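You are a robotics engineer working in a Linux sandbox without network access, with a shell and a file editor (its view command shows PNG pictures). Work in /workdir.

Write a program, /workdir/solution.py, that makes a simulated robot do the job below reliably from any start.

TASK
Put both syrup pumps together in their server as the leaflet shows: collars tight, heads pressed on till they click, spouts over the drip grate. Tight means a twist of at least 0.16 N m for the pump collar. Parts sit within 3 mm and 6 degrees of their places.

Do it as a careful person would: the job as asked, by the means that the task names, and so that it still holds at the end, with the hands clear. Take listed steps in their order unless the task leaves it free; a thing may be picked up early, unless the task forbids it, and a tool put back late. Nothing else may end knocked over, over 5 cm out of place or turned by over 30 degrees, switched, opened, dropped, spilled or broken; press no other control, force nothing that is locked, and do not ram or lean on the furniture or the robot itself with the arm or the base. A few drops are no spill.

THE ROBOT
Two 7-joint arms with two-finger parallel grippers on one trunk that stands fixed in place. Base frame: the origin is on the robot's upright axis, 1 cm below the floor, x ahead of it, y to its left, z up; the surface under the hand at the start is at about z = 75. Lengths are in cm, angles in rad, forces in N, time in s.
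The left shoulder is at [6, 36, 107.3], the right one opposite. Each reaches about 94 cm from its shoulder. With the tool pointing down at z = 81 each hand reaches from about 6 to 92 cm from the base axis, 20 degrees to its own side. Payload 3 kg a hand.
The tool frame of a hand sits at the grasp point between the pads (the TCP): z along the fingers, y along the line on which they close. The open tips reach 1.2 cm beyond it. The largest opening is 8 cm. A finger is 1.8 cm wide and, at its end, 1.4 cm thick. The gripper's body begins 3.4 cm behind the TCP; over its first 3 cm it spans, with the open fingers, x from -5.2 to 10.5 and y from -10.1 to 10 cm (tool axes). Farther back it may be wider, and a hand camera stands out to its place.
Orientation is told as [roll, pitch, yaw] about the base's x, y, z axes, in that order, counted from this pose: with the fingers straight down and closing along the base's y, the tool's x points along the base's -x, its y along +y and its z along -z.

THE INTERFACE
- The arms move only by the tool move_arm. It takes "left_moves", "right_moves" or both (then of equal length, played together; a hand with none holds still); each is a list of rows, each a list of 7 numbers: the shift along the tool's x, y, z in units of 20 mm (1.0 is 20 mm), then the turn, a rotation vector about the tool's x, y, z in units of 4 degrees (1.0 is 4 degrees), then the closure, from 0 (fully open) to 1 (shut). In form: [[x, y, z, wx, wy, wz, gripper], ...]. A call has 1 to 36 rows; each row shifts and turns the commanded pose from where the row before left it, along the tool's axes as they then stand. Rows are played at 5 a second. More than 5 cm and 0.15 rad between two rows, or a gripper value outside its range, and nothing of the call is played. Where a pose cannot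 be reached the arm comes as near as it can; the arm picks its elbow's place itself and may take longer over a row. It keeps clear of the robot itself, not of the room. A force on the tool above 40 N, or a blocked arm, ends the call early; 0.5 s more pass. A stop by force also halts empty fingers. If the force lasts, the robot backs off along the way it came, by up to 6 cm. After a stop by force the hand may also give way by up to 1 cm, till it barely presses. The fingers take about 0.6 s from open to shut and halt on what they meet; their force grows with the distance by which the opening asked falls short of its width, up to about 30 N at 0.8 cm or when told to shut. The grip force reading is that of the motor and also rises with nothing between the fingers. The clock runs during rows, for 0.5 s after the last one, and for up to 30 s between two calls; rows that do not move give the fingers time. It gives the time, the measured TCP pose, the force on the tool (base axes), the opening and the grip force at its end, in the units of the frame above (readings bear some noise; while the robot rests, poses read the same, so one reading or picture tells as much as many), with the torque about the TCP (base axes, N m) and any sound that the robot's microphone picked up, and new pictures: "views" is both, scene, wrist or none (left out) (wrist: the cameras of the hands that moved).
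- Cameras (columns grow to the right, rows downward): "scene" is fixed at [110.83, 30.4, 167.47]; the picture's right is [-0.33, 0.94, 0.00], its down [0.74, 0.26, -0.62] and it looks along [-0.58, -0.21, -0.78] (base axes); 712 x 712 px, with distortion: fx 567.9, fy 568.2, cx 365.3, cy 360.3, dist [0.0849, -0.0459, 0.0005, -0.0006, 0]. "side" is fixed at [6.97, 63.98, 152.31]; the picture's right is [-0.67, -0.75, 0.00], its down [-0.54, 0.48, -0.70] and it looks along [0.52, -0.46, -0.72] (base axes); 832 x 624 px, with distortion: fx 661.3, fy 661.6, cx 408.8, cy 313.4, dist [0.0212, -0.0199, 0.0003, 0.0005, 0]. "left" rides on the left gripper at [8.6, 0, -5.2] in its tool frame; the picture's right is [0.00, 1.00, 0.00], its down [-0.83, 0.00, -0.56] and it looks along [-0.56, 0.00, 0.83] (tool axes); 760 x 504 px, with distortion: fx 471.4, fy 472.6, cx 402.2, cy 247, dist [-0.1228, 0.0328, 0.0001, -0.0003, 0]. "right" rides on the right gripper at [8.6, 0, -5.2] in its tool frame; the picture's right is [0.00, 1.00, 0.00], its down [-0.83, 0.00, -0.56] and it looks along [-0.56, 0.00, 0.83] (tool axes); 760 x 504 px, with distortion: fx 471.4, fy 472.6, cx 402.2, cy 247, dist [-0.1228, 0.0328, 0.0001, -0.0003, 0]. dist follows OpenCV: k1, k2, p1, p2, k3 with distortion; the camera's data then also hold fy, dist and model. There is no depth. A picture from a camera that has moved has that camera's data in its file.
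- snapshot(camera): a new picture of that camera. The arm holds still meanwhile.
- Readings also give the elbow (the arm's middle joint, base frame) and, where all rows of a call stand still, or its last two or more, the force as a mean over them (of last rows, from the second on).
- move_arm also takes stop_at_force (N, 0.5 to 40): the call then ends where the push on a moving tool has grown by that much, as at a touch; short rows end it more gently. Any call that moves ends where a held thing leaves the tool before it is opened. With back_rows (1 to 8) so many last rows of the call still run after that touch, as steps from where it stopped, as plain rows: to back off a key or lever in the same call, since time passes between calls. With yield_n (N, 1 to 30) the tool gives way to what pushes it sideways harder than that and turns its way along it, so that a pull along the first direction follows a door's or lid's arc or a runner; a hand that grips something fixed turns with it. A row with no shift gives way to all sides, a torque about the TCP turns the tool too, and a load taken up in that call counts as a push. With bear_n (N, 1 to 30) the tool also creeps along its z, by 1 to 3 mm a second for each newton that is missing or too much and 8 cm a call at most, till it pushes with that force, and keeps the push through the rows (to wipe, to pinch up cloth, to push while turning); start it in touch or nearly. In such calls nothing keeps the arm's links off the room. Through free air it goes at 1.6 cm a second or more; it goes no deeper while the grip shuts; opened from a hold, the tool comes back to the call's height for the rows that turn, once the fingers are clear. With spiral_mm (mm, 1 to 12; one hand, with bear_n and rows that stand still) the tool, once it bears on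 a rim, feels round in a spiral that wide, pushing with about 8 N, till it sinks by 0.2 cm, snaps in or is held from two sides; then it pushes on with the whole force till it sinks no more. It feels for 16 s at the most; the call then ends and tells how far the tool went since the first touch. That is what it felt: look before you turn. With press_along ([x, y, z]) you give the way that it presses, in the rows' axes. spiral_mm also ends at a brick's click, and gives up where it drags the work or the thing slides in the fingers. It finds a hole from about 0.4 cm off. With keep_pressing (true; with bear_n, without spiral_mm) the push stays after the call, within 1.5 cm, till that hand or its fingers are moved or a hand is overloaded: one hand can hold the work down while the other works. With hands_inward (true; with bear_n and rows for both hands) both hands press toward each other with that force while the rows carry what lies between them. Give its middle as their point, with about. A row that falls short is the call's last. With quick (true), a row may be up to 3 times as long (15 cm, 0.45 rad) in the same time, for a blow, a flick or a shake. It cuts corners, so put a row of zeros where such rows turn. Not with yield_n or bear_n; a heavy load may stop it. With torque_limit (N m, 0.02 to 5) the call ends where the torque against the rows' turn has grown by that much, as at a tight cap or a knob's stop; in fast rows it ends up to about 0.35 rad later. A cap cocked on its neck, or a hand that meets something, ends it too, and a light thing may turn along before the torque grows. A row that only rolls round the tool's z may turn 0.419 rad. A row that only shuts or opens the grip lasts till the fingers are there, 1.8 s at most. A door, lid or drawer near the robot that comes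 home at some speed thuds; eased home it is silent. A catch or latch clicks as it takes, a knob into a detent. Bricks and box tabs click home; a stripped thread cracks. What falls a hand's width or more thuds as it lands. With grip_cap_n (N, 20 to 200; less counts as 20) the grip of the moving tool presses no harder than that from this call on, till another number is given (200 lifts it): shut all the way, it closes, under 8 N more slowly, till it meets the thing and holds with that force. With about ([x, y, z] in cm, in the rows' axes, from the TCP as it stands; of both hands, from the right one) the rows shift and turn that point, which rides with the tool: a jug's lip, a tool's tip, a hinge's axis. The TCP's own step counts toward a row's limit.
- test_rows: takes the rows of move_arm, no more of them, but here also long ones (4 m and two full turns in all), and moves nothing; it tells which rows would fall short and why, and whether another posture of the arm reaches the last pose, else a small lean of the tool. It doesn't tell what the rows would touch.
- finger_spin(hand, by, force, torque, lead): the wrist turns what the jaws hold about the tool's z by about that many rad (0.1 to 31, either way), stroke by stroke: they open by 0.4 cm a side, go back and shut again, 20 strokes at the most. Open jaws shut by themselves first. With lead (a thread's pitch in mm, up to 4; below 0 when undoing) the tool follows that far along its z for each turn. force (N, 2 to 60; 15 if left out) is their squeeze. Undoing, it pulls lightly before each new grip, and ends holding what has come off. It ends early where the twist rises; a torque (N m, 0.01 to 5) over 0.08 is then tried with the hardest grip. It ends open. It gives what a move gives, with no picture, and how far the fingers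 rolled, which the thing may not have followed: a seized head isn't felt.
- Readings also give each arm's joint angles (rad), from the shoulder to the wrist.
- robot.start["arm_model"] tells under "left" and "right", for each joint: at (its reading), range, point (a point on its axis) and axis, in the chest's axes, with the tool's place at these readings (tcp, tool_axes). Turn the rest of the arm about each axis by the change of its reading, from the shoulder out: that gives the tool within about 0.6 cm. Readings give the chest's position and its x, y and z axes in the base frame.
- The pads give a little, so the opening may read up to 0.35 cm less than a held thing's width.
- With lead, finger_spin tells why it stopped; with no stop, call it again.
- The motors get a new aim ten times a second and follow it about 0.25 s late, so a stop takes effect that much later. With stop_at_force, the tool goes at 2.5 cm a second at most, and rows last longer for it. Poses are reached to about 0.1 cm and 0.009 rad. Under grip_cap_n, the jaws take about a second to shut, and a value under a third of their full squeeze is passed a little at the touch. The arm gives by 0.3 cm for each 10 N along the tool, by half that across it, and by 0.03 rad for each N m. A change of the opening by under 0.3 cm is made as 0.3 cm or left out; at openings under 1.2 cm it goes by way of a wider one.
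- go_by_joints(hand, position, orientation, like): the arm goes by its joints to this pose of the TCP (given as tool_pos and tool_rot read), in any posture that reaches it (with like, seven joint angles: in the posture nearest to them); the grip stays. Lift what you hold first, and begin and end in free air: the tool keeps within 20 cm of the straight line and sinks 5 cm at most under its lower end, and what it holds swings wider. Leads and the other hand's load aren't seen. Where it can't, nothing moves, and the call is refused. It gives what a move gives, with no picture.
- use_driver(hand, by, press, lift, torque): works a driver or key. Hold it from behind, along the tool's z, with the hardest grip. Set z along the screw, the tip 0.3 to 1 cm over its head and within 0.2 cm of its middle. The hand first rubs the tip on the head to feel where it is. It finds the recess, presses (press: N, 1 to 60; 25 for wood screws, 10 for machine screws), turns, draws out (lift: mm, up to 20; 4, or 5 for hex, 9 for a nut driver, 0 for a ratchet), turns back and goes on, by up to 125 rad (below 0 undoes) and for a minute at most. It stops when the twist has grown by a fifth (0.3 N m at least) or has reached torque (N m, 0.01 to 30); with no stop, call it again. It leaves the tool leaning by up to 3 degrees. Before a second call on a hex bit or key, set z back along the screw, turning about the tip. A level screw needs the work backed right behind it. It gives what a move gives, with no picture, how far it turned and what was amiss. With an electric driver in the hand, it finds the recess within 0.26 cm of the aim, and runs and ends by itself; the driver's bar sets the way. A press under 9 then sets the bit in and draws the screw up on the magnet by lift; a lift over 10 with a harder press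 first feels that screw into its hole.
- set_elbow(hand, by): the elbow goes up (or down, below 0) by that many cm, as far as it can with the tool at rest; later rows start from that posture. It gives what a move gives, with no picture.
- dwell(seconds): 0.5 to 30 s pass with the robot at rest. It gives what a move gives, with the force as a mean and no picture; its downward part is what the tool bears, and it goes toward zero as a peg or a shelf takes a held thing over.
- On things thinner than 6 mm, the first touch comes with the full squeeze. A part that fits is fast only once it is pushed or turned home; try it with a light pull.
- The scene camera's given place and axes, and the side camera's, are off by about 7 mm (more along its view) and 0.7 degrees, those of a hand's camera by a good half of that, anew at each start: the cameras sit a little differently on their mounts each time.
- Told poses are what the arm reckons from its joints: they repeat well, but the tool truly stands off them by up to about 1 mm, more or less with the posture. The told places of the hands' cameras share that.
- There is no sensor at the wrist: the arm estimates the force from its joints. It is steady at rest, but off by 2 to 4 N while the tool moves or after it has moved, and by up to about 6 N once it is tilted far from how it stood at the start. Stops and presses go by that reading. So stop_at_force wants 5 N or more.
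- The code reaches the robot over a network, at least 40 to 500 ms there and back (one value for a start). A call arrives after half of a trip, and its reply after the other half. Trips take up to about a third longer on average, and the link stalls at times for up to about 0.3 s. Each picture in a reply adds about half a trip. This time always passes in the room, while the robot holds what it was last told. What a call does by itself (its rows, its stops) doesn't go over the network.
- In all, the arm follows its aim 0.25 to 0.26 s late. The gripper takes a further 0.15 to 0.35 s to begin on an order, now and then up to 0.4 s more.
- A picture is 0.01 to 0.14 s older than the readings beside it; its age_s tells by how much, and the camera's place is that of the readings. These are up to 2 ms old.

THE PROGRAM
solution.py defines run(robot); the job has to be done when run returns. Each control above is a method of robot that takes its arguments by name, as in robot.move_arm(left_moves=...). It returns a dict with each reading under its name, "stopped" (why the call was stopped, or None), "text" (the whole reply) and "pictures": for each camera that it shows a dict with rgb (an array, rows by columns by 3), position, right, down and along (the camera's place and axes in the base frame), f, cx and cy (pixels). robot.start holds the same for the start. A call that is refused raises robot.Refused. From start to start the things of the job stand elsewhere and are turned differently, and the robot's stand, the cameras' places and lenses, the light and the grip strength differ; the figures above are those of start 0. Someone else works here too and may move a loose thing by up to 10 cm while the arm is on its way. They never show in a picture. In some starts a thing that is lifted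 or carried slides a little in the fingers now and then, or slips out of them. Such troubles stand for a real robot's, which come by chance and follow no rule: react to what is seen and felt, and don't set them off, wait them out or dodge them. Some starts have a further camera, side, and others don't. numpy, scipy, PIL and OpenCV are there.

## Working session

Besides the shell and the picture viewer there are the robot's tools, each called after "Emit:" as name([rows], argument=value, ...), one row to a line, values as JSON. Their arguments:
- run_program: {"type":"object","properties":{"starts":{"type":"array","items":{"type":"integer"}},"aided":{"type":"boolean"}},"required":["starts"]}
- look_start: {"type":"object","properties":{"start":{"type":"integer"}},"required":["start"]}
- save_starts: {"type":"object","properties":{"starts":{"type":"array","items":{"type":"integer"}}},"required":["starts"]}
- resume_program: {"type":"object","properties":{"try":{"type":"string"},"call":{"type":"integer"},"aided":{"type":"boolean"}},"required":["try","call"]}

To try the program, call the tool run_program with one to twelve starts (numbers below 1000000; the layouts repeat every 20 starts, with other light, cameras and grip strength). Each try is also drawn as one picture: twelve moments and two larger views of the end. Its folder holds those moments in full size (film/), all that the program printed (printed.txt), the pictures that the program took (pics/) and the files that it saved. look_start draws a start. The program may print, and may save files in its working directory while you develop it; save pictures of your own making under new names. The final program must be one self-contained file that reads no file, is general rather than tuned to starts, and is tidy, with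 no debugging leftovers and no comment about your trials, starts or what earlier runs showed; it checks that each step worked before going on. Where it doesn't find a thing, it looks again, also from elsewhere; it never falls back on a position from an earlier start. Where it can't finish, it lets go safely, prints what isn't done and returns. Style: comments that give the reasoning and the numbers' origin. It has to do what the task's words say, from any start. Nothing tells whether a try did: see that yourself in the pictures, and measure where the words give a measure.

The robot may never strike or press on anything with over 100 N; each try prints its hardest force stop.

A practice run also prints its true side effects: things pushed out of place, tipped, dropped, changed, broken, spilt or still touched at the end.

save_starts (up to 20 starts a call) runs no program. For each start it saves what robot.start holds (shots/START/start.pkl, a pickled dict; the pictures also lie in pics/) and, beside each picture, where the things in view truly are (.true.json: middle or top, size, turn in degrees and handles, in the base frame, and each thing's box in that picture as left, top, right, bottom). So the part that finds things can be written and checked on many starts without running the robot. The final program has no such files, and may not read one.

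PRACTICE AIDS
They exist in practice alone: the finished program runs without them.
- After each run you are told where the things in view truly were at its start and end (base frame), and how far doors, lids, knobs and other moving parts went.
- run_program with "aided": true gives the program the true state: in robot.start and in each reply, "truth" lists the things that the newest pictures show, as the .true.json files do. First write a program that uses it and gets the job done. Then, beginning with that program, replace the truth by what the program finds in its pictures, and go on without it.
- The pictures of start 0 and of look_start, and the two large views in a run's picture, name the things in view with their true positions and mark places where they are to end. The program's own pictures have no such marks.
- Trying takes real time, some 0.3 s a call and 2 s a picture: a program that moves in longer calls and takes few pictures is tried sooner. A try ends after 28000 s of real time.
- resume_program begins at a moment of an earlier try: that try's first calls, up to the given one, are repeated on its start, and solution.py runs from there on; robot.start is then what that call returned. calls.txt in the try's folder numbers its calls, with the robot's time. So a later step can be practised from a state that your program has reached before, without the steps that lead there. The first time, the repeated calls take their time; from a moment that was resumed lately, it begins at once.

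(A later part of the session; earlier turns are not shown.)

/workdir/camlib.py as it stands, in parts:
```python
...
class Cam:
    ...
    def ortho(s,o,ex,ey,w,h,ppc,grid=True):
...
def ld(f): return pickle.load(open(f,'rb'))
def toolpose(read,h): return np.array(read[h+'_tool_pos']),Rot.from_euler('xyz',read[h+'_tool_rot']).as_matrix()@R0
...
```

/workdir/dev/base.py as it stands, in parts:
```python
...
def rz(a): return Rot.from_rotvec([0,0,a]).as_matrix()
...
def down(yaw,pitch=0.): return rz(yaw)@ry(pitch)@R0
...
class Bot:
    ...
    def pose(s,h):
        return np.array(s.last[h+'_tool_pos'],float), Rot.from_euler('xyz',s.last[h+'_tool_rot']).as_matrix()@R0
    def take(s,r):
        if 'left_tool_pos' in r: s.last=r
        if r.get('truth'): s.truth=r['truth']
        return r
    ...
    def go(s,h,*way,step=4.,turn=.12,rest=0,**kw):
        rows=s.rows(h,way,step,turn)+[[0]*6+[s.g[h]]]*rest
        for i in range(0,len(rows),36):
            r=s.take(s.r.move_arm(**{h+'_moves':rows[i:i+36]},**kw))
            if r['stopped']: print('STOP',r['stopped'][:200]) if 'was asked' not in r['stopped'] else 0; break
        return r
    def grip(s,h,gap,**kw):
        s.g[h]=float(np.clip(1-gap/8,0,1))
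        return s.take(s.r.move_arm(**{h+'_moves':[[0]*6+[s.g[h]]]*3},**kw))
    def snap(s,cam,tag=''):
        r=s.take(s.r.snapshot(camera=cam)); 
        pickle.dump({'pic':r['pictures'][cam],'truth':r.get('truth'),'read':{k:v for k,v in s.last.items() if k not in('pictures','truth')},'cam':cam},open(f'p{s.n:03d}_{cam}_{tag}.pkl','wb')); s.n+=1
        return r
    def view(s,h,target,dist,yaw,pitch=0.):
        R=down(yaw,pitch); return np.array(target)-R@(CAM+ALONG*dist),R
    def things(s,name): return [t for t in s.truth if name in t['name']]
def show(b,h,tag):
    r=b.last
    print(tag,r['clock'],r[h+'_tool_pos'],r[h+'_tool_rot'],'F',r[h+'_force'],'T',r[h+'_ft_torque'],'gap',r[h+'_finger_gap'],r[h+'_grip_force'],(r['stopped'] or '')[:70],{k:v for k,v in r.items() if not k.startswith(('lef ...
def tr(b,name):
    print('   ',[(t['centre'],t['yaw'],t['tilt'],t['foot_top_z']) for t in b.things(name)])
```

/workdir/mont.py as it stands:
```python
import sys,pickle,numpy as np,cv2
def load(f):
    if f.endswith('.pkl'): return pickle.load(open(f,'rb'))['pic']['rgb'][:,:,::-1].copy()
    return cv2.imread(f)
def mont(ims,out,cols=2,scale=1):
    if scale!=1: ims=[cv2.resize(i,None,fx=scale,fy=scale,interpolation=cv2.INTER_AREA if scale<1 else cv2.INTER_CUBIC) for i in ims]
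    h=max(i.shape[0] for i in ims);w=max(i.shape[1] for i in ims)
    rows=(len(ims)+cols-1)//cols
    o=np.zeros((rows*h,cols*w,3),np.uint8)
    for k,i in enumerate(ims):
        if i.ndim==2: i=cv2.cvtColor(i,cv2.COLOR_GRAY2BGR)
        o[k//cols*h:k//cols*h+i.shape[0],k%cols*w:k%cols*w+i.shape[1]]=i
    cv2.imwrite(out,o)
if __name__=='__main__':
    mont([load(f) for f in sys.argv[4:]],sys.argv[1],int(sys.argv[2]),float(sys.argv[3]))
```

Emit:
resume_program(try="runs/004_start0", call=158, aided=true)

```text
start 0: the program ran to its end; ended at 349 s after 65 calls; force stops 0; side effects: sy collar0 is still touched; sy plunger0 is still touched; picture: runs/005_start0/film.png
truly, at the start (base frame, cm): syrup server middle [59.6, 9.2, 80.5], turned -168.0 degrees; drip grate middle [38.2, 4.5, 75.8], turned -94.0 degrees; pump barrel middle [67.1, 34.1, 80.7], turned -98.0 degrees; valve ball middle [63.7, -32.4, 75.7], turned 148.0 degrees; pump spring middle [40.9, -26.5, 77.2], turned 114.0 degrees; pump plunger middle [69.9, -5.6, 79.3], turned -154.0 degrees; pump barrel middle [60.7, 49.0, 80.7], turned -14.0 degrees; valve ball middle [74.5, -28.7, 75.7], turned -138.0 degrees; pump spring middle [37.4, -17.0, 77.2], turned 60.0 degrees; pump plunger middle [60.4, -19.9, 80.1], turned -174.0 degrees; pump collar middle [51.8, 27.7, 76.0], turned -71.0 degrees; pump head middle [41.1, 29.0, 76.3], turned 32.0 degrees; pump collar middle [48.9, 41.5, 76.0], turned -90.0 degrees; pump head middle [45.3, 49.5, 76.3], turned -105.0 degrees; drying board middle [55.2, -13.5, 75.9], turned -84.0 degrees; syrup pump leaflet middle [88.7, -10.6, 88.2], turned -93.0 degrees
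truly, at the end (base frame, cm): syrup server middle [59.6, 9.2, 80.5], turned -168.0 degrees; drip grate middle [57.0, 14.2, 77.4], turned 10.0 degrees; pump barrel middle [65.8, 6.8, 82.5], turned -78.0 degrees; pump plunger middle [65.8, 6.7, 89.1], turned 153.0 degrees; pump barrel middle [54.9, 4.5, 82.5], turned 12.0 degrees; pump plunger middle [55.0, 4.5, 89.1], turned -143.0 degrees; pump collar middle [65.9, 6.8, 89.6], turned -150.0 degrees; pump head middle [41.1, 29.0, 76.3], turned 32.0 degrees; pump collar middle [48.9, 41.5, 76.0], turned -90.0 degrees; pump head middle [45.3, 49.5, 76.3], turned -105.0 degrees; drying board middle [55.2, -13.5, 75.9], turned -84.0 degrees; syrup pump leaflet middle [88.7, -10.6, 88.2], turned -93.0 degrees; applesauce cup middle [47.3, -49.1, 76.6], turned -89.0 degrees; wrapped waffle middle [59.7, -48.0, 76.0], turned -5.0 degrees; breakfast box inner wall middle [54.4, -61.2, 75.1], turned to 0.0 degrees (shut 90.0, open 0.0); breakfast box wall top middle [54.4, -63.9, 75.1], turned to -0.0 degrees (shut 90.0, open 0.0)
truly, parts that move: breakfast box inner wall turns from 90 (shut) to 0 (open) degrees: 0 at the start, 0 to 0 on the way, 0 at the end; breakfast box wall top turns from 90 (shut) to 0 (open) degrees: -0 at the start, -0 to -0 on the way, -0 at the end
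21.12:3.5 21.08:6.5 20.99:8.6 20.88:10.4 20.76:12.2 20.60:12.9 20.42:12.8 20.18:13.0 20.04:12.8 19.77:13.3 19.61:13.3 19.44:13.2 19.26:13.2 19.06:13.5 18.86:13.9 18.58:13.5 18.38:13.8 18.15:13.8 18.02:14.0 17.87:15.2 17.87:18.0 17.87:21.4
    [([69.8, -5.5, 79.3], -144.0, 0, [74.9, 83.7]), ([54.9, 4.5, 89.1], -143.0, 1, [84.6, 93.5])]
    [([69.8, -5.5, 79.3], -144.0, 0, [74.9, 83.7]), ([55.0, 4.5, 89.1], -143.0, 1, [84.6, 93.5])]
    [([65.8, 6.8, 82.4], 142.0, 0, [80.1, 84.6]), ([54.9, 4.5, 82.4], 84.0, 0, [80.1, 84.7])]
plunger held 296.4 [69.73, -5.51, 82.88] [-0.005, -0.002, 1.569] F [-1.9, 0.4, 0.2] T [-0.04, -0.2, 0.11] gap 1.37 30.2  {}
over 300.9 [65.75, 6.7, 96.45] [0.0, 0.002, 0.504] F [-1.9, 1.6, -1.9] T [-0.2, -0.28, 0.1] gap 1.37 29.7  {}
spiral 304.5 [65.75, 6.77, 95.21] [-0.002, -0.008, 0.497] F [-2.8, 1.3, 1.2] T [-0.12, -0.42, 0.08] gap 1.37 30.2 stopped in row 5 (right hand): it sank and bears again, or is held fro {'the right tool went since the first touch': [0.01, 0.01, -0.61]}
, -4.189]
the right tool went since the first touch: [0.01, 0.01, -0.61]
chest position: [-0.01, 0.01, 107.32]
chest axes: [[1.0, 0.0, 0.0], [0.0, 1.0, 0.0], [0.0, 0.0, 1.0]]
stopped in row 5 (right hand): it sank and bears again, or is held from two sides; the commanded pose is now the measured one
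    [([65.8, 6.7, 91.7], 154.0, 1, [87.3, 96.1]), ([55.0, 4.5, 89.1], -143.0, 1, [84.6, 93.5])]
20.31:5.6 20.27:9.9 19.98:10.3 19.66:11.0 19.39:11.0 19.10:11.0 18.81:10.9 18.48:11.4 18.22:11.3 17.94:11.2
    [([65.8, 6.7, 89.3], 153.0, 0, [84.9, 93.7]), ([55.0, 4.5, 89.1], -143.0, 1, [84.6, 93.5])]
    [([59.6, 9.2, 80.5], -168.0, 0, [74.9, 86.1])]
    [([65.8, 6.7, 82.5], -78.0, 0, [76.7, 88.3]), ([54.9, 4.5, 82.5], 12.0, 0, [76.7, 88.3])]
collar 335.1 [65.85, 6.78, 90.23] [0.0, -0.002, -1.363] F [-1.4, -1.1, 1.6] T [0.33, -0.28, 0.02] gap 4.48 29.2 stopped in row 26 (left hand): the force on the tool changed by as muc {}
    [([65.8, 6.8, 89.9], -150.0, 0, [88.8, 91.0]), ([48.9, 41.5, 76.0], -90.0, 0, [74.9, 77.1])]
    [([65.8, 6.8, 89.3], 153.0, 0, [84.9, 93.7]), ([55.0, 4.5, 89.1], -143.0, 1, [84.6, 93.5])]
15.33:4.2 15.32:6.0 15.32:7.5 15.32:8.9 15.30:9.9 15.27:9.2 15.13:8.8 15.08:10.9 15.08:11.7 15.08:13.5
    [([65.9, 6.8, 89.6], -150.0, 1, [88.5, 90.8]), ([48.9, 41.5, 76.0], -90.0, 0, [74.9, 77.1])]
    [([65.8, 6.7, 89.1], 153.0, 0, [84.6, 93.5]), ([55.0, 4.5, 89.1], -143.0, 1, [84.6, 93.5])]
```

```bash
cd /workdir; python3 - <<'E'
from camlib import *
from mont import mont,load
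C=ld('cal0.pkl')
g=lambda r,n:sorted(glob.glob(f'runs/{r:03d}_start0/p*_{n}.pkl'))
ims=[]
for f in g(2,'plunger'):
    c=Cam(ld(f)['pic'],C['right']); p=np.array([60.4,-19.9,75.7]); d=p-c.p; e=np.cross(d,[0,0,1]); e/=np.linalg.norm(e)
    ims.append(c.ortho(p,e,[0,0,1],(-2.5,2.5),(-2.5,10),40))
c=Cam(ld(g(2,'leaf')[0])['pic'],C['right'])
c=Cam(ld(g(2,'ball')[0])['pic'],C['right'])
d=ld(g(4,'plungerover')[1]);c=Cam(d['pic'],C['right']);p,R=toolpose(d['read'],'right')
ims.append(c.ortho(p-[0,0,8.05],R[:,1],[0,0,1],(-2.5,2.5),(-2.5,10),40))
mont([np.hstack(ims),load(g(5,'pl')[-1]),load(g(5,'collarover')[0]),load(g(5,'collaron')[1])],'v/a.png',2)
E
```

```text
(no output)
```

View /workdir/v/a.png

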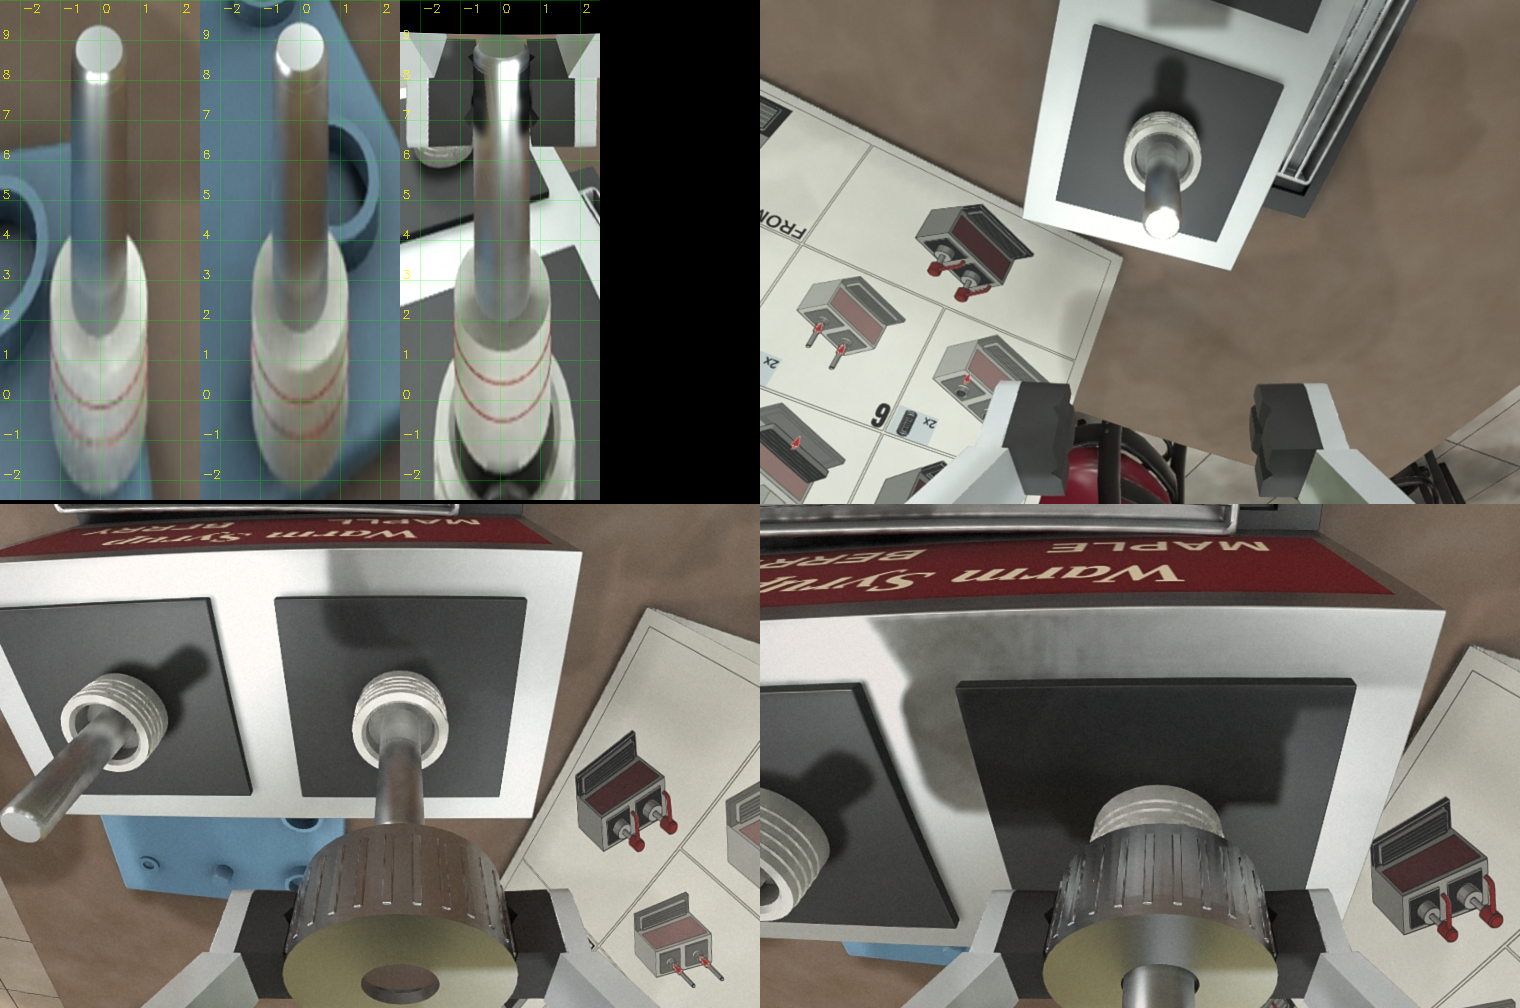

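```bash
cd /workdir; cat >> dev/base.py <<'E'
Z=74.9; A=np.radians(-168); SR=rz(A); S=lambda x,y,z:np.array([59.6,9.2,Z])+SR@[x,y,z]
up=lambda p,z:[p[0],p[1],z]
def pick(b,h,name,p,yaw,gap,top=103):
    p=np.array(p,float); R=down(yaw) if np.isscalar(yaw) else yaw
    b.g[h]=1-gap/8
    b.go(h,(up(p,top),R),(p+[0,0,4],R)); b.go(h,(p,R),step=1); 
    b.grip(h,0); show(b,h,name+' held'); b.go(h,(up(p,top),R))
def probe(b,h,dz,n,fmax):
    out=[]
    for i in range(n):
        R=b.pose(h)[1]
        r=b.take(b.r.move_arm(**{h+'_moves':[[*map(float,R.T@[0,0,-dz/2]),0,0,0,b.g[h]]]+[[0]*6+[b.g[h]]]*2}))
        out.append(f"{r[h+'_tool_pos'][2]-Z:.2f}:{r[h+'_force'][2]}"+(r.get('heard') or ''))
        if abs(r[h+'_force'][2])>fmax: break
    print(' '.join(out))
def near(b,name,p):
    t=min(b.things(name),key=lambda t:np.linalg.norm(np.array(t['centre'])[:2]-p[:2])); return t
E
cat > dev/e5.py <<'E'
def run(robot):
    b=Bot(robot); h='left'; R=down(-.5); P=S(-5.6,3.7,0)
    b.go(h,(S(-5.6,3.7,16),R)); probe(b,h,.2,20,8); b.snap(h,'on'); tr(b,'collar')
    for i in range(14):
        r=b.take(robot.finger_spin(hand=h,by=3.14,force=15,torque=.25,lead=3)); show(b,h,'spin'); print(r['text'].split('\n')[-1][:200]); b.snap(h,'spin'); t=near(b,'collar',P); print('   ',t['centre'],t['yaw'],t['tilt'],t['foot_top_z'],near(b,'barrel',P)['yaw'])
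        if r['stopped']: break
E
cat dev/base.py dev/e5.py > solution.py
```

```text
(no output)
```

Emit:
resume_program(try="runs/004_start0", call=158, aided=true)

```text
start 0: the program ran to its end; ended at 374 s after 26 calls; force stops 0; side effects: none; picture: runs/006_start0/film.png
truly, at the start (base frame, cm): syrup server middle [59.6, 9.2, 80.5], turned -168.0 degrees; drip grate middle [38.2, 4.5, 75.8], turned -94.0 degrees; pump barrel middle [67.1, 34.1, 80.7], turned -98.0 degrees; valve ball middle [63.7, -32.4, 75.7], turned 148.0 degrees; pump spring middle [40.9, -26.5, 77.2], turned 114.0 degrees; pump plunger middle [69.9, -5.6, 79.3], turned -154.0 degrees; pump barrel middle [60.7, 49.0, 80.7], turned -14.0 degrees; valve ball middle [74.5, -28.7, 75.7], turned -138.0 degrees; pump spring middle [37.4, -17.0, 77.2], turned 60.0 degrees; pump plunger middle [60.4, -19.9, 80.1], turned -174.0 degrees; pump collar middle [51.8, 27.7, 76.0], turned -71.0 degrees; pump head middle [41.1, 29.0, 76.3], turned 32.0 degrees; pump collar middle [48.9, 41.5, 76.0], turned -90.0 degrees; pump head middle [45.3, 49.5, 76.3], turned -105.0 degrees; drying board middle [55.2, -13.5, 75.9], turned -84.0 degrees; syrup pump leaflet middle [88.7, -10.6, 88.2], turned -93.0 degrees
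truly, at the end (base frame, cm): syrup server middle [59.6, 9.2, 80.5], turned -168.0 degrees; drip grate middle [57.0, 14.2, 77.4], turned 10.0 degrees; pump barrel middle [65.8, 6.7, 82.5], turned -77.0 degrees; pump plunger middle [69.8, -5.5, 79.3], turned -144.0 degrees; pump barrel middle [54.9, 4.4, 82.5], turned 12.0 degrees; pump plunger middle [54.9, 4.4, 92.3], turned -144.0 degrees; pump collar middle [65.8, 6.7, 87.7], turned -99.0 degrees; pump head middle [41.1, 29.0, 76.3], turned 32.0 degrees; pump collar middle [48.9, 41.5, 76.0], turned -90.0 degrees; pump head middle [45.3, 49.5, 76.3], turned -105.0 degrees; drying board middle [55.2, -13.5, 75.9], turned -84.0 degrees; syrup pump leaflet middle [88.7, -10.6, 88.2], turned -93.0 degrees; applesauce cup middle [47.3, -49.1, 76.6], turned -89.0 degrees; wrapped waffle middle [59.7, -48.0, 76.0], turned -5.0 degrees; breakfast box inner wall middle [54.4, -61.2, 75.1], turned to 0.0 degrees (shut 90.0, open 0.0); breakfast box wall top middle [54.4, -63.9, 75.1], turned to -0.0 degrees (shut 90.0, open 0.0)
truly, parts that move: breakfast box inner wall turns from 90 (shut) to 0 (open) degrees: 0 at the start, 0 to 0 on the way, 0 at the end; breakfast box wall top turns from 90 (shut) to 0 (open) degrees: -0 at the start, -0 to -0 on the way, -0 at the end
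15.79:0.6 15.58:0.7 15.42:0.7 15.19:0.0 14.99:-0.7 14.79:0.4 14.64:0.8 14.40:1.1 14.18:0.1 14.04:1.3 14.03:4.6 14.03:8.1
    [([65.9, 6.7, 88.6], -100.0, 0, [87.5, 89.7]), ([48.9, 41.5, 76.0], -90.0, 0, [74.9, 77.1])]
spin 275.2 [65.67, 6.74, 88.46] [-0.005, -0.002, 2.649] F [0.2, 1.0, -0.5] T [0.11, 0.11, 0.1] gap 6.78 0.1  {'fingers rolled': 3.142, 'strokes': 2}
strokes: 2
    [65.9, 6.7, 88.4] 80.0 0 [87.3, 89.5] -78.0
spin 292.9 [65.74, 6.64, 88.35] [-0.004, 0.002, 2.647] F [2.4, 1.7, -0.3] T [-0.03, 0.33, 0.07] gap 6.78 0.0  {'fingers rolled': 3.142, 'strokes': 2}
strokes: 2
    [65.8, 6.7, 88.3] -102.0 0 [87.2, 89.4] -78.0
spin 311.0 [65.68, 6.75, 88.24] [-0.005, 0.003, 2.649] F [0.5, 0.5, -0.2] T [0.13, -0.01, -0.13] gap 6.75 0.1  {'fingers rolled': 3.142, 'strokes': 2}
strokes: 2
    [65.8, 6.7, 88.1] 77.0 0 [87.0, 89.2] -79.0
spin 329.1 [65.83, 6.67, 88.14] [0.0, 0.004, 2.654] F [0.9, 1.3, 1.0] T [0.24, 0.06, 0.15] gap 6.75 0.0  {'fingers rolled': 3.142, 'strokes': 2}
strokes: 2
    [65.8, 6.7, 88.0] -103.0 0 [86.9, 89.1] -78.0
spin 347.1 [65.73, 6.8, 88.06] [0.0, 0.007, 2.653] F [0.7, 1.2, 0.8] T [0.05, 0.11, 0.05] gap 6.75 0.0  {'fingers rolled': 3.142, 'strokes': 2}
strokes: 2
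    [65.8, 6.7, 87.8] 77.0 0 [86.7, 88.9] -79.0
spin 373.9 [65.85, 6.78, 87.99] [0.004, 0.005, -2.548] F [1.1, 0.7, -1.4] T [-0.09, 0.19, -0.09] gap 6.78 0.0 the twist at the wrist rose to the torque asked for {'fingers rolled': 2.339, 'strokes': 3}
stopped: the twist at the wrist rose to the torque asked for
    [65.8, 6.7, 87.7] -99.0 0 [86.6, 88.8] -77.0
```

```bash
cd /workdir; tail -1 runs/006_start0/calls.txt; tail -1 runs/005_start0/calls.txt; cat > dev/e6.py <<'E'
def run(robot):
    b=Bot(robot); h='left'; P=S(-5.6,3.7,0); b.g[h]=.15
    b.go(h,(S(-5.6,3.7,13.2),down(-1))); b.grip(h,0); out=[]
    for i in range(45):
        r=b.take(robot.move_arm(left_moves=[[0,0,0,0,0,.25,1]]+[[0]*6+[1]]*2))
        out.append(f"{np.degrees(r[h+'_tool_rot'][2]):.1f}:{r[h+'_ft_torque'][2]}"+(r.get('heard') or ''))
        if i%9==0 or r.get('heard'): b.snap(h,'spin'); out.append(str((near(b,'collar',P)['yaw'],near(b,'barrel',P)['yaw'],near(b,'server',P)['yaw'])))
        if r.get('heard'): break
    print(' '.join(out)); b.grip(h,7)
E
cat dev/base.py dev/e6.py > solution.py
```

```text
184 374.1 s snapshot
223 348.4 s snapshot
```

Emit:
resume_program(try="runs/006_start0", call=184, aided=true)

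```text
start 0: the program ran to its end; ended at 441 s after 53 calls; force stops 0; side effects: none; picture: runs/007_start0/film.png
truly, at the start (base frame, cm): syrup server middle [59.6, 9.2, 80.5], turned -168.0 degrees; drip grate middle [38.2, 4.5, 75.8], turned -94.0 degrees; pump barrel middle [67.1, 34.1, 80.7], turned -98.0 degrees; valve ball middle [63.7, -32.4, 75.7], turned 148.0 degrees; pump spring middle [40.9, -26.5, 77.2], turned 114.0 degrees; pump plunger middle [69.9, -5.6, 79.3], turned -154.0 degrees; pump barrel middle [60.7, 49.0, 80.7], turned -14.0 degrees; valve ball middle [74.5, -28.7, 75.7], turned -138.0 degrees; pump spring middle [37.4, -17.0, 77.2], turned 60.0 degrees; pump plunger middle [60.4, -19.9, 80.1], turned -174.0 degrees; pump collar middle [51.8, 27.7, 76.0], turned -71.0 degrees; pump head middle [41.1, 29.0, 76.3], turned 32.0 degrees; pump collar middle [48.9, 41.5, 76.0], turned -90.0 degrees; pump head middle [45.3, 49.5, 76.3], turned -105.0 degrees; drying board middle [55.2, -13.5, 75.9], turned -84.0 degrees; syrup pump leaflet middle [88.7, -10.6, 88.2], turned -93.0 degrees
truly, at the end (base frame, cm): syrup server middle [59.6, 9.2, 80.5], turned -168.0 degrees; drip grate middle [57.0, 14.2, 77.4], turned 10.0 degrees; pump barrel middle [65.8, 6.7, 82.5], turned -79.0 degrees; pump plunger middle [69.8, -5.5, 79.3], turned -144.0 degrees; pump barrel middle [54.9, 4.4, 82.5], turned 12.0 degrees; pump plunger middle [54.9, 4.4, 92.3], turned -144.0 degrees; pump collar middle [65.8, 6.7, 87.7], turned -101.0 degrees; pump head middle [41.1, 29.0, 76.3], turned 32.0 degrees; pump collar middle [48.9, 41.5, 76.0], turned -90.0 degrees; pump head middle [45.3, 49.5, 76.3], turned -105.0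 degrees; drying board middle [55.2, -13.5, 75.9], turned -84.0 degrees; syrup pump leaflet middle [88.7, -10.6, 88.2], turned -93.0 degrees; applesauce cup middle [47.3, -49.1, 76.6], turned -89.0 degrees; wrapped waffle middle [59.7, -48.0, 76.0], turned -5.0 degrees; breakfast box inner wall middle [54.4, -61.2, 75.1], turned to 0.0 degrees (shut 90.0, open 0.0); breakfast box wall top middle [54.4, -63.9, 75.1], turned to -0.0 degrees (shut 90.0, open 0.0)
truly, parts that move: breakfast box inner wall turns from 90 (shut) to 0 (open) degrees: 0 at the start, 0 to 0 on the way, 0 at the end; breakfast box wall top turns from 90 (shut) to 0 (open) degrees: -0 at the start, -0 to -0 on the way, -0 at the end
-57.8:0.11 (-100.0, -79.0, -168.0) -58.6:0.17 -58.8:0.68 -59.5:0.66 -60.7:0.69 -61.5:0.84 -62.4:0.92 -63.4:1.02 -64.4:1.1 -65.4:1.06 (-101.0, -79.0, -168.0) -66.3:1.04 -67.4:1.01 -68.7:1.04 -69.7:0.91 -70.8:0.77 -71.8:0.85 -73.0:0.72 -73.6:0.81 -74.8:0.78 (-101.0, -79.0, -168.0) -76.0:0.74 -76.8:0.68 -77.8:0.73 -79.1:0.61 -80.1:0.65 -81.3:0.61 -82.3:0.49 -83.4:0.54 -84.1:0.62 (-101.0, -79.0, -168.0) -85.3:0.57 -86.1:0.59 -86.5:1.05 -88.0:0.58 -88.7:0.7 -89.9:0.68 -90.0:0.95 -91.3:0.9 -92.2:0.88 (-101.0, -79.0, -168.0) -93.4:0.85 -94.1:0.98 -95.2:0.96 -96.6:0.87 -97.3:0.97 -98.6:1.09 -100.1:0.74 -101.0:0.78
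```

```bash
cd /workdir; cat > dev/e7.py <<'E'
def run(robot):
    b=Bot(robot); h='left'; P=np.array([65.83,6.75,Z]); 
    p,R=b.pose(h); b.go(h,(p+[0,0,.3],R)); b.grip(h,6.5); b.snap(h,'dropped'); t=near(b,'collar',P); print(t['centre'],t['yaw'],t['tilt'])
    T=np.radians(40); G=np.array([-.5,0,1.2]); y0,y1=np.radians(95),np.radians(-25)
    def pose(yaw,z):
        R=down(yaw,T); return P+[0,0,z]-R@G,R
    z=12.9
    p,R=pose(y0,z); b.go(h,(P+[0,0,25],None),(p+[0,0,10],R),(p+[0,0,2],R)); b.go(h,(p,R),step=.5,stop_at_force=8); show(b,h,'at'); b.snap(h,'tilt'); b.snap('side')
    ax=R.T@[0,0,-1]
    for i in range(12):
        b.grip(h,0,grip_cap_n=20); n=16; f0=b.last[h+'_force']; t0=b.last[h+'_ft_torque'][2]
        row=[float(v) for v in [*(ax*.1/n/2),*(ax*np.degrees(y0-y1)/n/4),1]]
        if i==0: print(robot.test_rows(left_moves=[row]*n*2))
        r=b.take(robot.move_arm(left_moves=[row]*n,about=G.tolist(),torque_limit=.45)); f1=r[h+'_force'];t1=r[h+'_ft_torque'][2]
        b.grip(h,6); b.snap(h,'stroke'); t=near(b,'collar',P); print(i,r['clock'],f0,f1,t0,t1,round(np.degrees(r[h+'_tool_rot'][2])),t['centre'],t['yaw'],r['stopped'])
        if r['stopped']: break
        z-=.1
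        b.go(h,*[pose(y,z) for y in np.linspace(y1,y0,17)[1:]],turn=.149)
    p,R=b.pose(h); b.go(h,(p+[0,0,12],R))
    pick(b,h,'head',[41.1-4.2*.53,29+4.2*.848,Z+1.8],np.radians(-58),5.5,100)
    R=down(A-np.pi/2+2*np.pi); b.go(h,(P+[0,0,25],down(.3)),(P+[0,0,25],R),(P+[0,0,21],R)); b.snap(h,'headover'); probe(b,h,.2,22,30); b.snap(h,'headon'); tr(b,'head'); tr(b,'plunger'); probe(b,h,-.2,8,8)
    b.grip(h,5.5); b.go(h,(P+[0,0,28],R)); b.snap(h,'headon'); tr(b,'head')
E
cat dev/base.py dev/e7.py > solution.py
```

```text
(no output)
```

Emit:
resume_program(try="runs/005_start0", call=223, aided=true)

```text
start 0: the program ran to its end; ended at 490 s after 96 calls; force stops 0; side effects: none; picture: runs/008_start0/film.png
truly, at the start (base frame, cm): syrup server middle [59.6, 9.2, 80.5], turned -168.0 degrees; drip grate middle [38.2, 4.5, 75.8], turned -94.0 degrees; pump barrel middle [67.1, 34.1, 80.7], turned -98.0 degrees; valve ball middle [63.7, -32.4, 75.7], turned 148.0 degrees; pump spring middle [40.9, -26.5, 77.2], turned 114.0 degrees; pump plunger middle [69.9, -5.6, 79.3], turned -154.0 degrees; pump barrel middle [60.7, 49.0, 80.7], turned -14.0 degrees; valve ball middle [74.5, -28.7, 75.7], turned -138.0 degrees; pump spring middle [37.4, -17.0, 77.2], turned 60.0 degrees; pump plunger middle [60.4, -19.9, 80.1], turned -174.0 degrees; pump collar middle [51.8, 27.7, 76.0], turned -71.0 degrees; pump head middle [41.1, 29.0, 76.3], turned 32.0 degrees; pump collar middle [48.9, 41.5, 76.0], turned -90.0 degrees; pump head middle [45.3, 49.5, 76.3], turned -105.0 degrees; drying board middle [55.2, -13.5, 75.9], turned -84.0 degrees; syrup pump leaflet middle [88.7, -10.6, 88.2], turned -93.0 degrees
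truly, at the end (base frame, cm): syrup server middle [59.6, 9.2, 80.5], turned -168.0 degrees; drip grate middle [57.0, 14.2, 77.4], turned 10.0 degrees; pump barrel middle [65.8, 6.7, 82.5], turned -78.0 degrees; pump plunger middle [65.8, 6.6, 89.0], turned 153.0 degrees; pump barrel middle [54.8, 4.5, 82.5], turned 12.0 degrees; pump plunger middle [54.8, 4.5, 89.1], turned -143.0 degrees; pump collar middle [65.8, 6.7, 88.4], turned 27.0 degrees; pump head middle [64.8, 10.7, 93.5], turned -167.0 degrees; pump collar middle [48.9, 41.5, 76.0], turned -90.0 degrees; pump head middle [45.3, 49.5, 76.3], turned -105.0 degrees; applesauce cup middle [47.3, -49.1, 76.6], turned -89.0 degrees; syrup pump leaflet middle [88.7, -10.6, 88.2], turned -93.0 degrees; drying board middle [55.2, -13.5, 75.9], turned -84.0 degrees; wrapped waffle middle [59.7, -48.0, 76.0], turned -5.0 degrees; breakfast box inner wall middle [54.4, -61.2, 75.1], turned to 0.0 degrees (shut 90.0, open 0.0); breakfast box wall top middle [54.4, -63.9, 75.1], turned to -0.0 degrees (shut 90.0, open 0.0)
truly, parts that move: breakfast box inner wall turns from 90 (shut) to 0 (open) degrees: 0 at the start, 0 to 0 on the way, 0 at the end; breakfast box wall top turns from 90 (shut) to 0 (open) degrees: -0 at the start, -0 to -0 on the way, -0 at the end
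[88.7, -10.6, 88.2], 'size': [42.0, 19.3, 26.5], 'yaw': -93.0, 'tilt': 0, 'foot_top_z': [74.9, 101.5]}, {'name': 'applesauce cup', 'centre': [47.3, -49.1, 76.6], 'size': [5.6, 5.3, 3.4], 'yaw': -89.0, 'tilt': 0, 'foot_top_z': [74.9, 78.3]}, {'name': 'wrapped waffle', 'centre': [59.7, -48.0, 76.0], 'size': [8.2, 5.5, 2.2], 'yaw': -5.0, 'tilt': 0, 'foot_top_z': [74.9, 77.1]}, {'name': 'breakfast box inner wall', 'centre': [54.4, -61.2, 75.1], 'handles': [[54.4, -59.6, 75.1]], 'moves': 'turns', 'axis': [1.0, 0.01, 0.0], 'pivot': [54.4, -63.6, 75.1], 'now': 0.0, 'shut_open': [90.0, 0.0]}, {'name': 'breakfast box wall top', 'centre': [54.4, -63.9, 75.1], 'moves': 'turns', 'axis': [1.0, 0.01, 0.0], 'pivot': [54.4, -64.3, 75.1], 'now': -0.0, 'shut_open': [90.0, 0.0]}], 'pictures': {}}
0 366.5 [0.8, 1.6, 1.0] [4.5, -0.9, -0.5] -0.23 0.19 1 [65.8, 6.8, 88.5] 115.0 None
1 373.4 [2.8, -2.5, 1.6] [7.1, -3.4, 0.9] 0.13 0.14 -1 [65.8, 6.8, 88.5] 114.0 None
2 380.0 [0.4, -0.4, 0.1] [4.3, -2.6, -1.4] 0.06 0.14 -2 [65.8, 6.8, 88.5] 113.0 None
3 386.6 [-0.4, -1.3, -0.7] [2.7, -4.0, -0.4] 0.07 0.14 -4 [65.8, 6.8, 88.5] 111.0 None
4 393.2 [1.5, 0.1, -0.7] [2.9, -2.2, -0.9] 0.04 0.07 -6 [65.8, 6.8, 88.5] 110.0 None
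5 399.7 [1.6, -1.6, -1.5] [4.5, -3.5, 0.4] -0.09 -0.06 -7 [65.8, 6.8, 88.5] 109.0 None
6 406.7 [2.2, -1.3, -0.8] [6.9, -1.3, -0.4] 0.12 0.17 -8 [65.8, 6.8, 88.5] 108.0 None
7 413.1 [-0.2, 1.0, -1.1] [5.3, -2.6, -0.5] 0.06 0.02 -9 [65.8, 6.8, 88.5] 107.0 None
8 419.8 [-0.4, -0.2, 0.0] [9.0, -5.8, -0.1] 0.0 0.03 -13 [65.8, 6.8, 88.5] 103.0 None
9 426.2 [1.3, 0.4, -0.4] [6.2, -2.2, 0.0] 0.07 -0.02 -17 [65.8, 6.8, 88.5] 99.0 None
10 435.8 [2.6, -1.4, 0.6] [-1.6, -0.7, 1.5] -0.02 0.26 -86 [65.8, 6.7, 88.4] 27.0 stopped in row 11 (left hand): the torque grew by the amount asked; the commanded pose is now the measured one
head held 447.1 [38.88, 32.56, 76.67] [-0.005, 0.0, -1.011] F [0.5, 1.5, 2.7] T [-0.01, 0.13, -0.05] gap 3.39 18.0  {}
20.73:0.8 20.54:0.7 20.32:1.0 20.22:1.9 20.22:4.4 20.22:7.8 20.22:11.0 20.21:14.5 20.15:17.0 19.36:8.9 19.36:12.4 19.35:15.7 19.29:18.3 19.26:20.0 18.90:18.4snap 18.90:21.4 18.68:19.5 18.21:16.1 18.20:18.3 18.19:21.6 17.98:21.2 17.98:25.0
    [([65.0, 10.7, 93.6], -167.0, 1, [92.1, 95.1]), ([45.3, 49.5, 76.3], -105.0, 1, [74.8, 77.8])]
    [([65.9, 6.6, 89.0], 153.0, 0, [84.6, 93.4]), ([54.8, 4.5, 89.1], -143.0, 1, [84.6, 93.5])]
17.98:21.3
    [([64.8, 10.7, 93.5], -167.0, 1, [92.0, 95.0]), ([45.3, 49.5, 76.3], -105.0, 1, [74.8, 77.8])]
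```

```bash
cd /workdir; head -4 runs/008_start0/printed.txt | cut -c1-900; sed -n 224,246p runs/008_start0/calls.txt | tr '\n' ';'; R=runs/008_start0; python3 mont.py v/a.png 3 .66 $R/*tilt.pkl $R/*side_.pkl $(ls $R/*stroke.pkl | head -1) $R/*headover.pkl $R/*headon.pkl; python3 - <<'E'
from camlib import *
for f in sorted(glob.glob('runs/008_start0/p*.pkl'))[:6]:
    r=ld(f)['read']; print(r['left_tool_pos'],r['left_tool_rot'],r['left_joint angles'],r['left_finger_gap'],r['text'].split('\n')[-1][:100])
E
```

```text
[65.8, 6.8, 88.6] -151.0 0
at 360.5 [65.72, 7.14, 89.0] [-0.004, 0.701, 1.654] F [0.5, 1.6, 2.5] T [0.25, 0.25, -0.19] gap 6.47 0.0  {}
{'stopped': None, 'text': 'left hand would fall short: row 14, 15, 16, 17 (row 14: the arm is stretched; short by 0.2 cm and 0.07 rad; another posture of the arm reaches the last pose)', 'left hand would fall short': 'row 14, 15, 16, 17 (row 14: the arm is stretched; short by 0.2 cm and 0.07 rad; another posture of the arm reaches the last pose)', 'truth': [{'name': 'syrup server', 'centre': [59.6, 9.2, 80.5], 'size': [23.6, 19.4, 11.2], 'yaw': -168.0, 'tilt': 0, 'foot_top_z': [74.9, 86.1]}, {'name': 'drip grate', 'centre': [57.0, 14.2, 77.4], 'size': [20.0, 5.6, 1.8], 'yaw': 10.0, 'tilt': 0, 'foot_top_z': [76.5, 78.3]}, {'name': 'pump barrel', 'centre': [65.8, 6.8, 82.5], 'size': [8.8, 8.8, 11.6], 'yaw': -78.0, 'tilt': 0, 'foot_top_z': [76.7, 88.3]}, {'name': 'pump plunger', 'centre': [65.8, 6.7, 89.1], 'size': [2.4, 2.4, 8.8], 'yaw': 153.0, 'tilt': 0, 'foot_top_z': [84.6, 93.5]}, {'nam
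0 366.5 [0.8, 1.6, 1.0] [4.5, -0.9, -0.5] -0.23 0.19 1 [65.8, 6.8, 88.5] 115.0 None
224 349.3 s move_arm;225 351.8 s move_arm;226 352.0 s snapshot;227 359.0 s move_arm;228 360.5 s move_arm;229 360.6 s snapshot;230 360.9 s snapshot;231 363.1 s move_arm;232 363.2 s test_rows;233 366.5 s move_arm;234 369.1 s move_arm;235 369.3 s snapshot;236 370.4 s move_arm;237 372.5 s move_arm;238 373.4 s move_arm;239 375.9 s move_arm;240 376.1 s snapshot;241 377.0 s move_arm;242 379.1 s move_arm;243 380.0 s move_arm;244 382.5 s move_arm;245 382.7 s snapshot;246 383.6 s move_arm;[65.82, 6.78, 89.97] [0.0, -0.002, -1.363] [0.415, 0.55, 0.044, 1.745, -0.028, 0.845, -0.892] 6.47 chest axes: [[1.0, 0.0, 0.0], [0.0, 1.0, 0.0], [0.0, 0.0, 1.0]]
[65.72, 7.14, 89.0] [-0.004, 0.701, 1.654] [0.414, 0.518, -0.063, 1.904, 1.136, 0.731, 1.129] 6.47 chest axes: [[1.0, 0.0, 0.0], [0.0, 1.0, 0.0], [0.0, 0.0, 1.0]]
[65.72, 7.14, 89.0] [-0.004, 0.701, 1.654] [0.414, 0.518, -0.063, 1.904, 1.136, 0.731, 1.129] 6.47 chest axes: [[1.0, 0.0, 0.0], [0.0, 1.0, 0.0], [0.0, 0.0, 1.0]]
[66.12, 6.85, 88.93] [-0.003, 0.698, 0.009] [0.361, 1.255, 0.005, 0.51, 0.262, 2.025, 0.412] 5.94 chest axes: [[1.0, 0.0, 0.0], [0.0, 1.0, 0.0], [0.0, 0.0, 1.0]]
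[65.99, 6.83, 88.96] [0.002, 0.695, -0.012] [0.368, 1.255, 0.002, 0.508, 0.25, 2.03, 0.393] 5.96 chest axes: [[1.0, 0.0, 0.0], [0.0, 1.0, 0.0], [0.0, 0.0, 1.0]]
[65.88, 6.84, 88.96] [-0.001, 0.695, -0.038] [0.363, 1.271, 0.037, 0.476, 0.208, 2.046, 0.38] 5.96 chest axes: [[1.0, 0.0, 0.0], [0.0, 1.0, 0.0], [0.0, 0.0, 1.0]]
```

View /workdir/v/a.png

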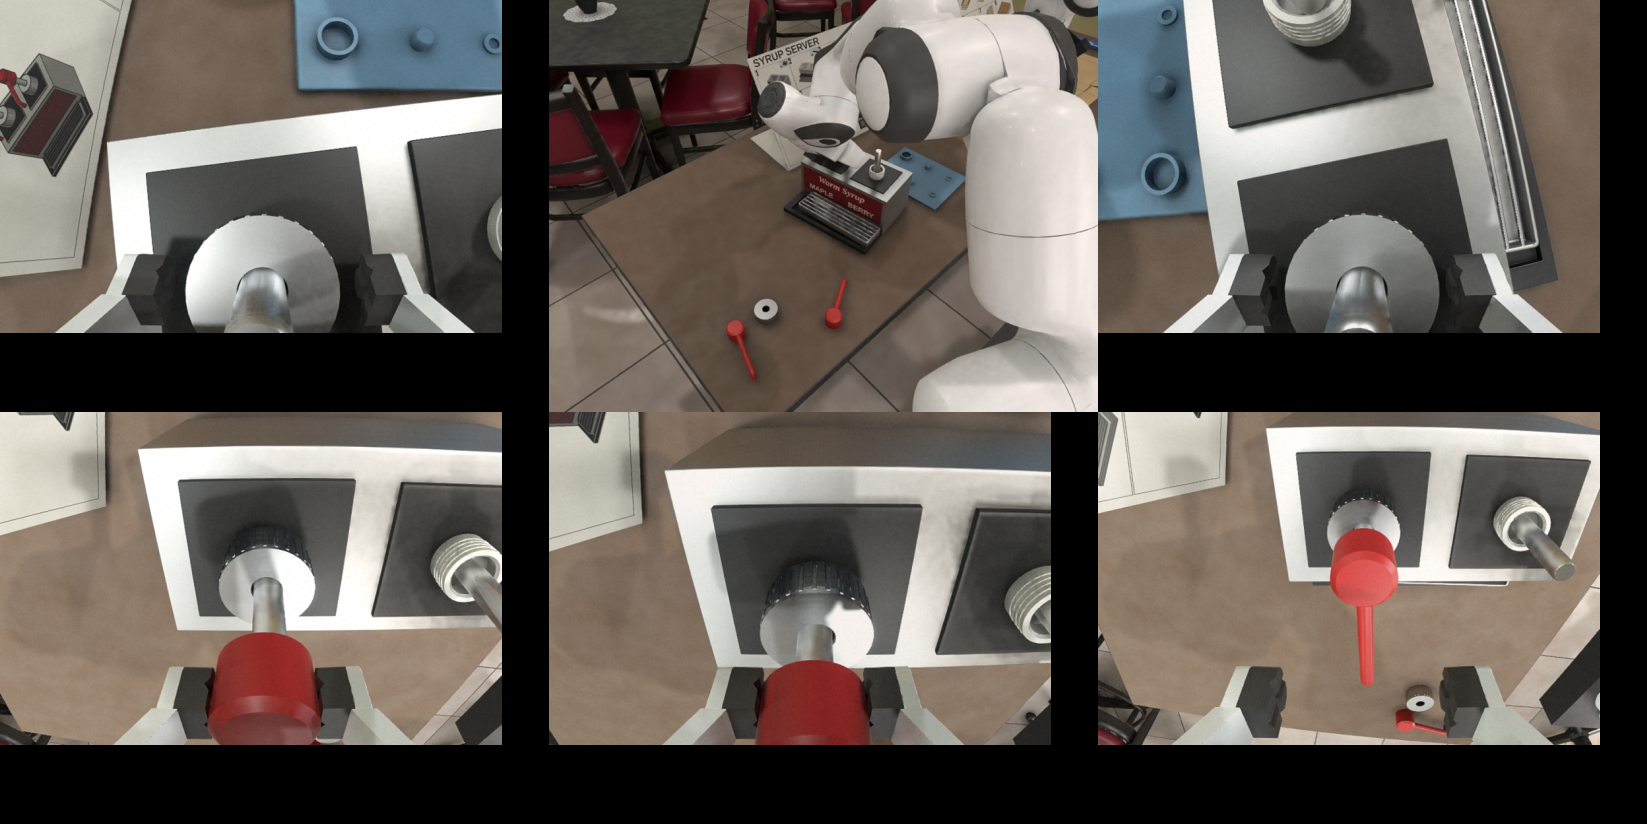

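```bash
cd /workdir; ls -ld --time-style=full-iso runs/*/solution.py runs/*/film.png | awk '{print $7,$9}' | sort | cut -c1-8,19- | tr '\n' ';'
cat > dev/e8.py <<'E'
def run(robot):
    b=Bot(robot); h='left'
    def g(tag):
        b.snap('side'); t=b.things('grate')[0]; s=b.things('server')[0]; print(tag,((np.array(t['centre'])-S(0,0,0))@SR).round(2),t['yaw'],t['tilt'],t['foot_top_z'],s['centre'],s['yaw'],((b.pose(h)[0]-S(0,0,0))@SR).round(2),b.last[h+'_force'])
    p=np.array([38.2,4.5,Z]); b.g[h]=1
    for o,yaw in (([0,0,0],-94),([0,0,0],-4)):
        b.go(h,(p+o+[0,0,20],down(np.radians(yaw))),(p+o+[0,0,3.6],None)); probe(b,h,.2,12,8); b.go(h,(p+[0,0,20],None))
    pick(b,h,'grate',[38.2+.52,4.5+7.5,Z+1.6],np.radians(-94),7.5,96)
    R=down(A+np.pi,.05); p=S(14.8,-6.02,1.6+1.6+.3)
    b.go(h,(up(p,96),R)); b.go(h,(p+[0,0,1.5],R),step=2); b.go(h,(p+[0,0,-.3],R),step=.2,stop_at_force=6); g('down')
    b.grip(h,7); g('free')
    b.go(h,(up(p,92),R)); b.g[h]=1; R=down(A+np.pi/2,-.42); p=S(20,-6,3.3)
    b.go(h,(up(p,92),R),(p,R),step=2)
    for x in (14,12.5,11.8,11.4,11.2):
        b.go(h,(S(x,-6,3.3),R),step=.4,stop_at_force=8); g('push')
    b.go(h,(S(13,-6,3.4),R),(S(13,-7,20),R)); b.go(h,b.view(h,S(0,-5,2),30,A+np.pi/2)); b.snap(h,'gratein')
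    b.go(h,(S(0,-10,28),None))
    pick(b,h,'collar',[51.8+.3,27.7,Z+1.6],0,6.2,90); b.snap(h,'off'); tr(b,'collar'); b.go(h,([52.1,27.7,Z+1.7],None),step=1); b.grip(h,6); b.go(h,([52,28,100],None))
    b.g[h]=1; R=down(A+np.pi); b.go(h,(S(14,3.7,25),R),(S(14,3.7,11),R))
    for x in np.arange(12.9,12,-.1):
        b.go(h,(S(x,3.7,11),R),rest=2); print(round(((b.pose(h)[0]-S(0,0,0))@SR)[0],2),b.last[h+'_force'][0],end='; ')
    g('server'); b.go(h,(S(14,3.7,11),R),(S(14,3.7,25),R),([45,42,105],down(0)))
    h='right'
    pick(b,h,'plunger',[60.4+.3,-19.9,Z+8.8],0,4,90); b.snap(h,'off'); tr(b,'plunger'); show(b,h,'')
E
cat dev/base.py dev/e8.py > solution.py
```

```text
00:00:00 runs/002_start0/film.png;00:00:00 runs/003_start0/film.png;00:00:00 runs/004_start0/film.png;00:00:00 runs/005_start0/film.png;00:00:00 runs/006_start0/film.png;00:00:00 runs/007_start0/film.png;00:00:00 runs/008_start0/film.png;21:46:02 runs/002_start0/solution.py;21:48:59 runs/003_start0/solution.py;21:52:29 runs/004_start0/solution.py;21:58:03 runs/005_start0/solution.py;22:06:30 runs/006_start0/solution.py;22:10:55 runs/007_start0/solution.py;22:17:33 runs/008_start0/solution.py;
```

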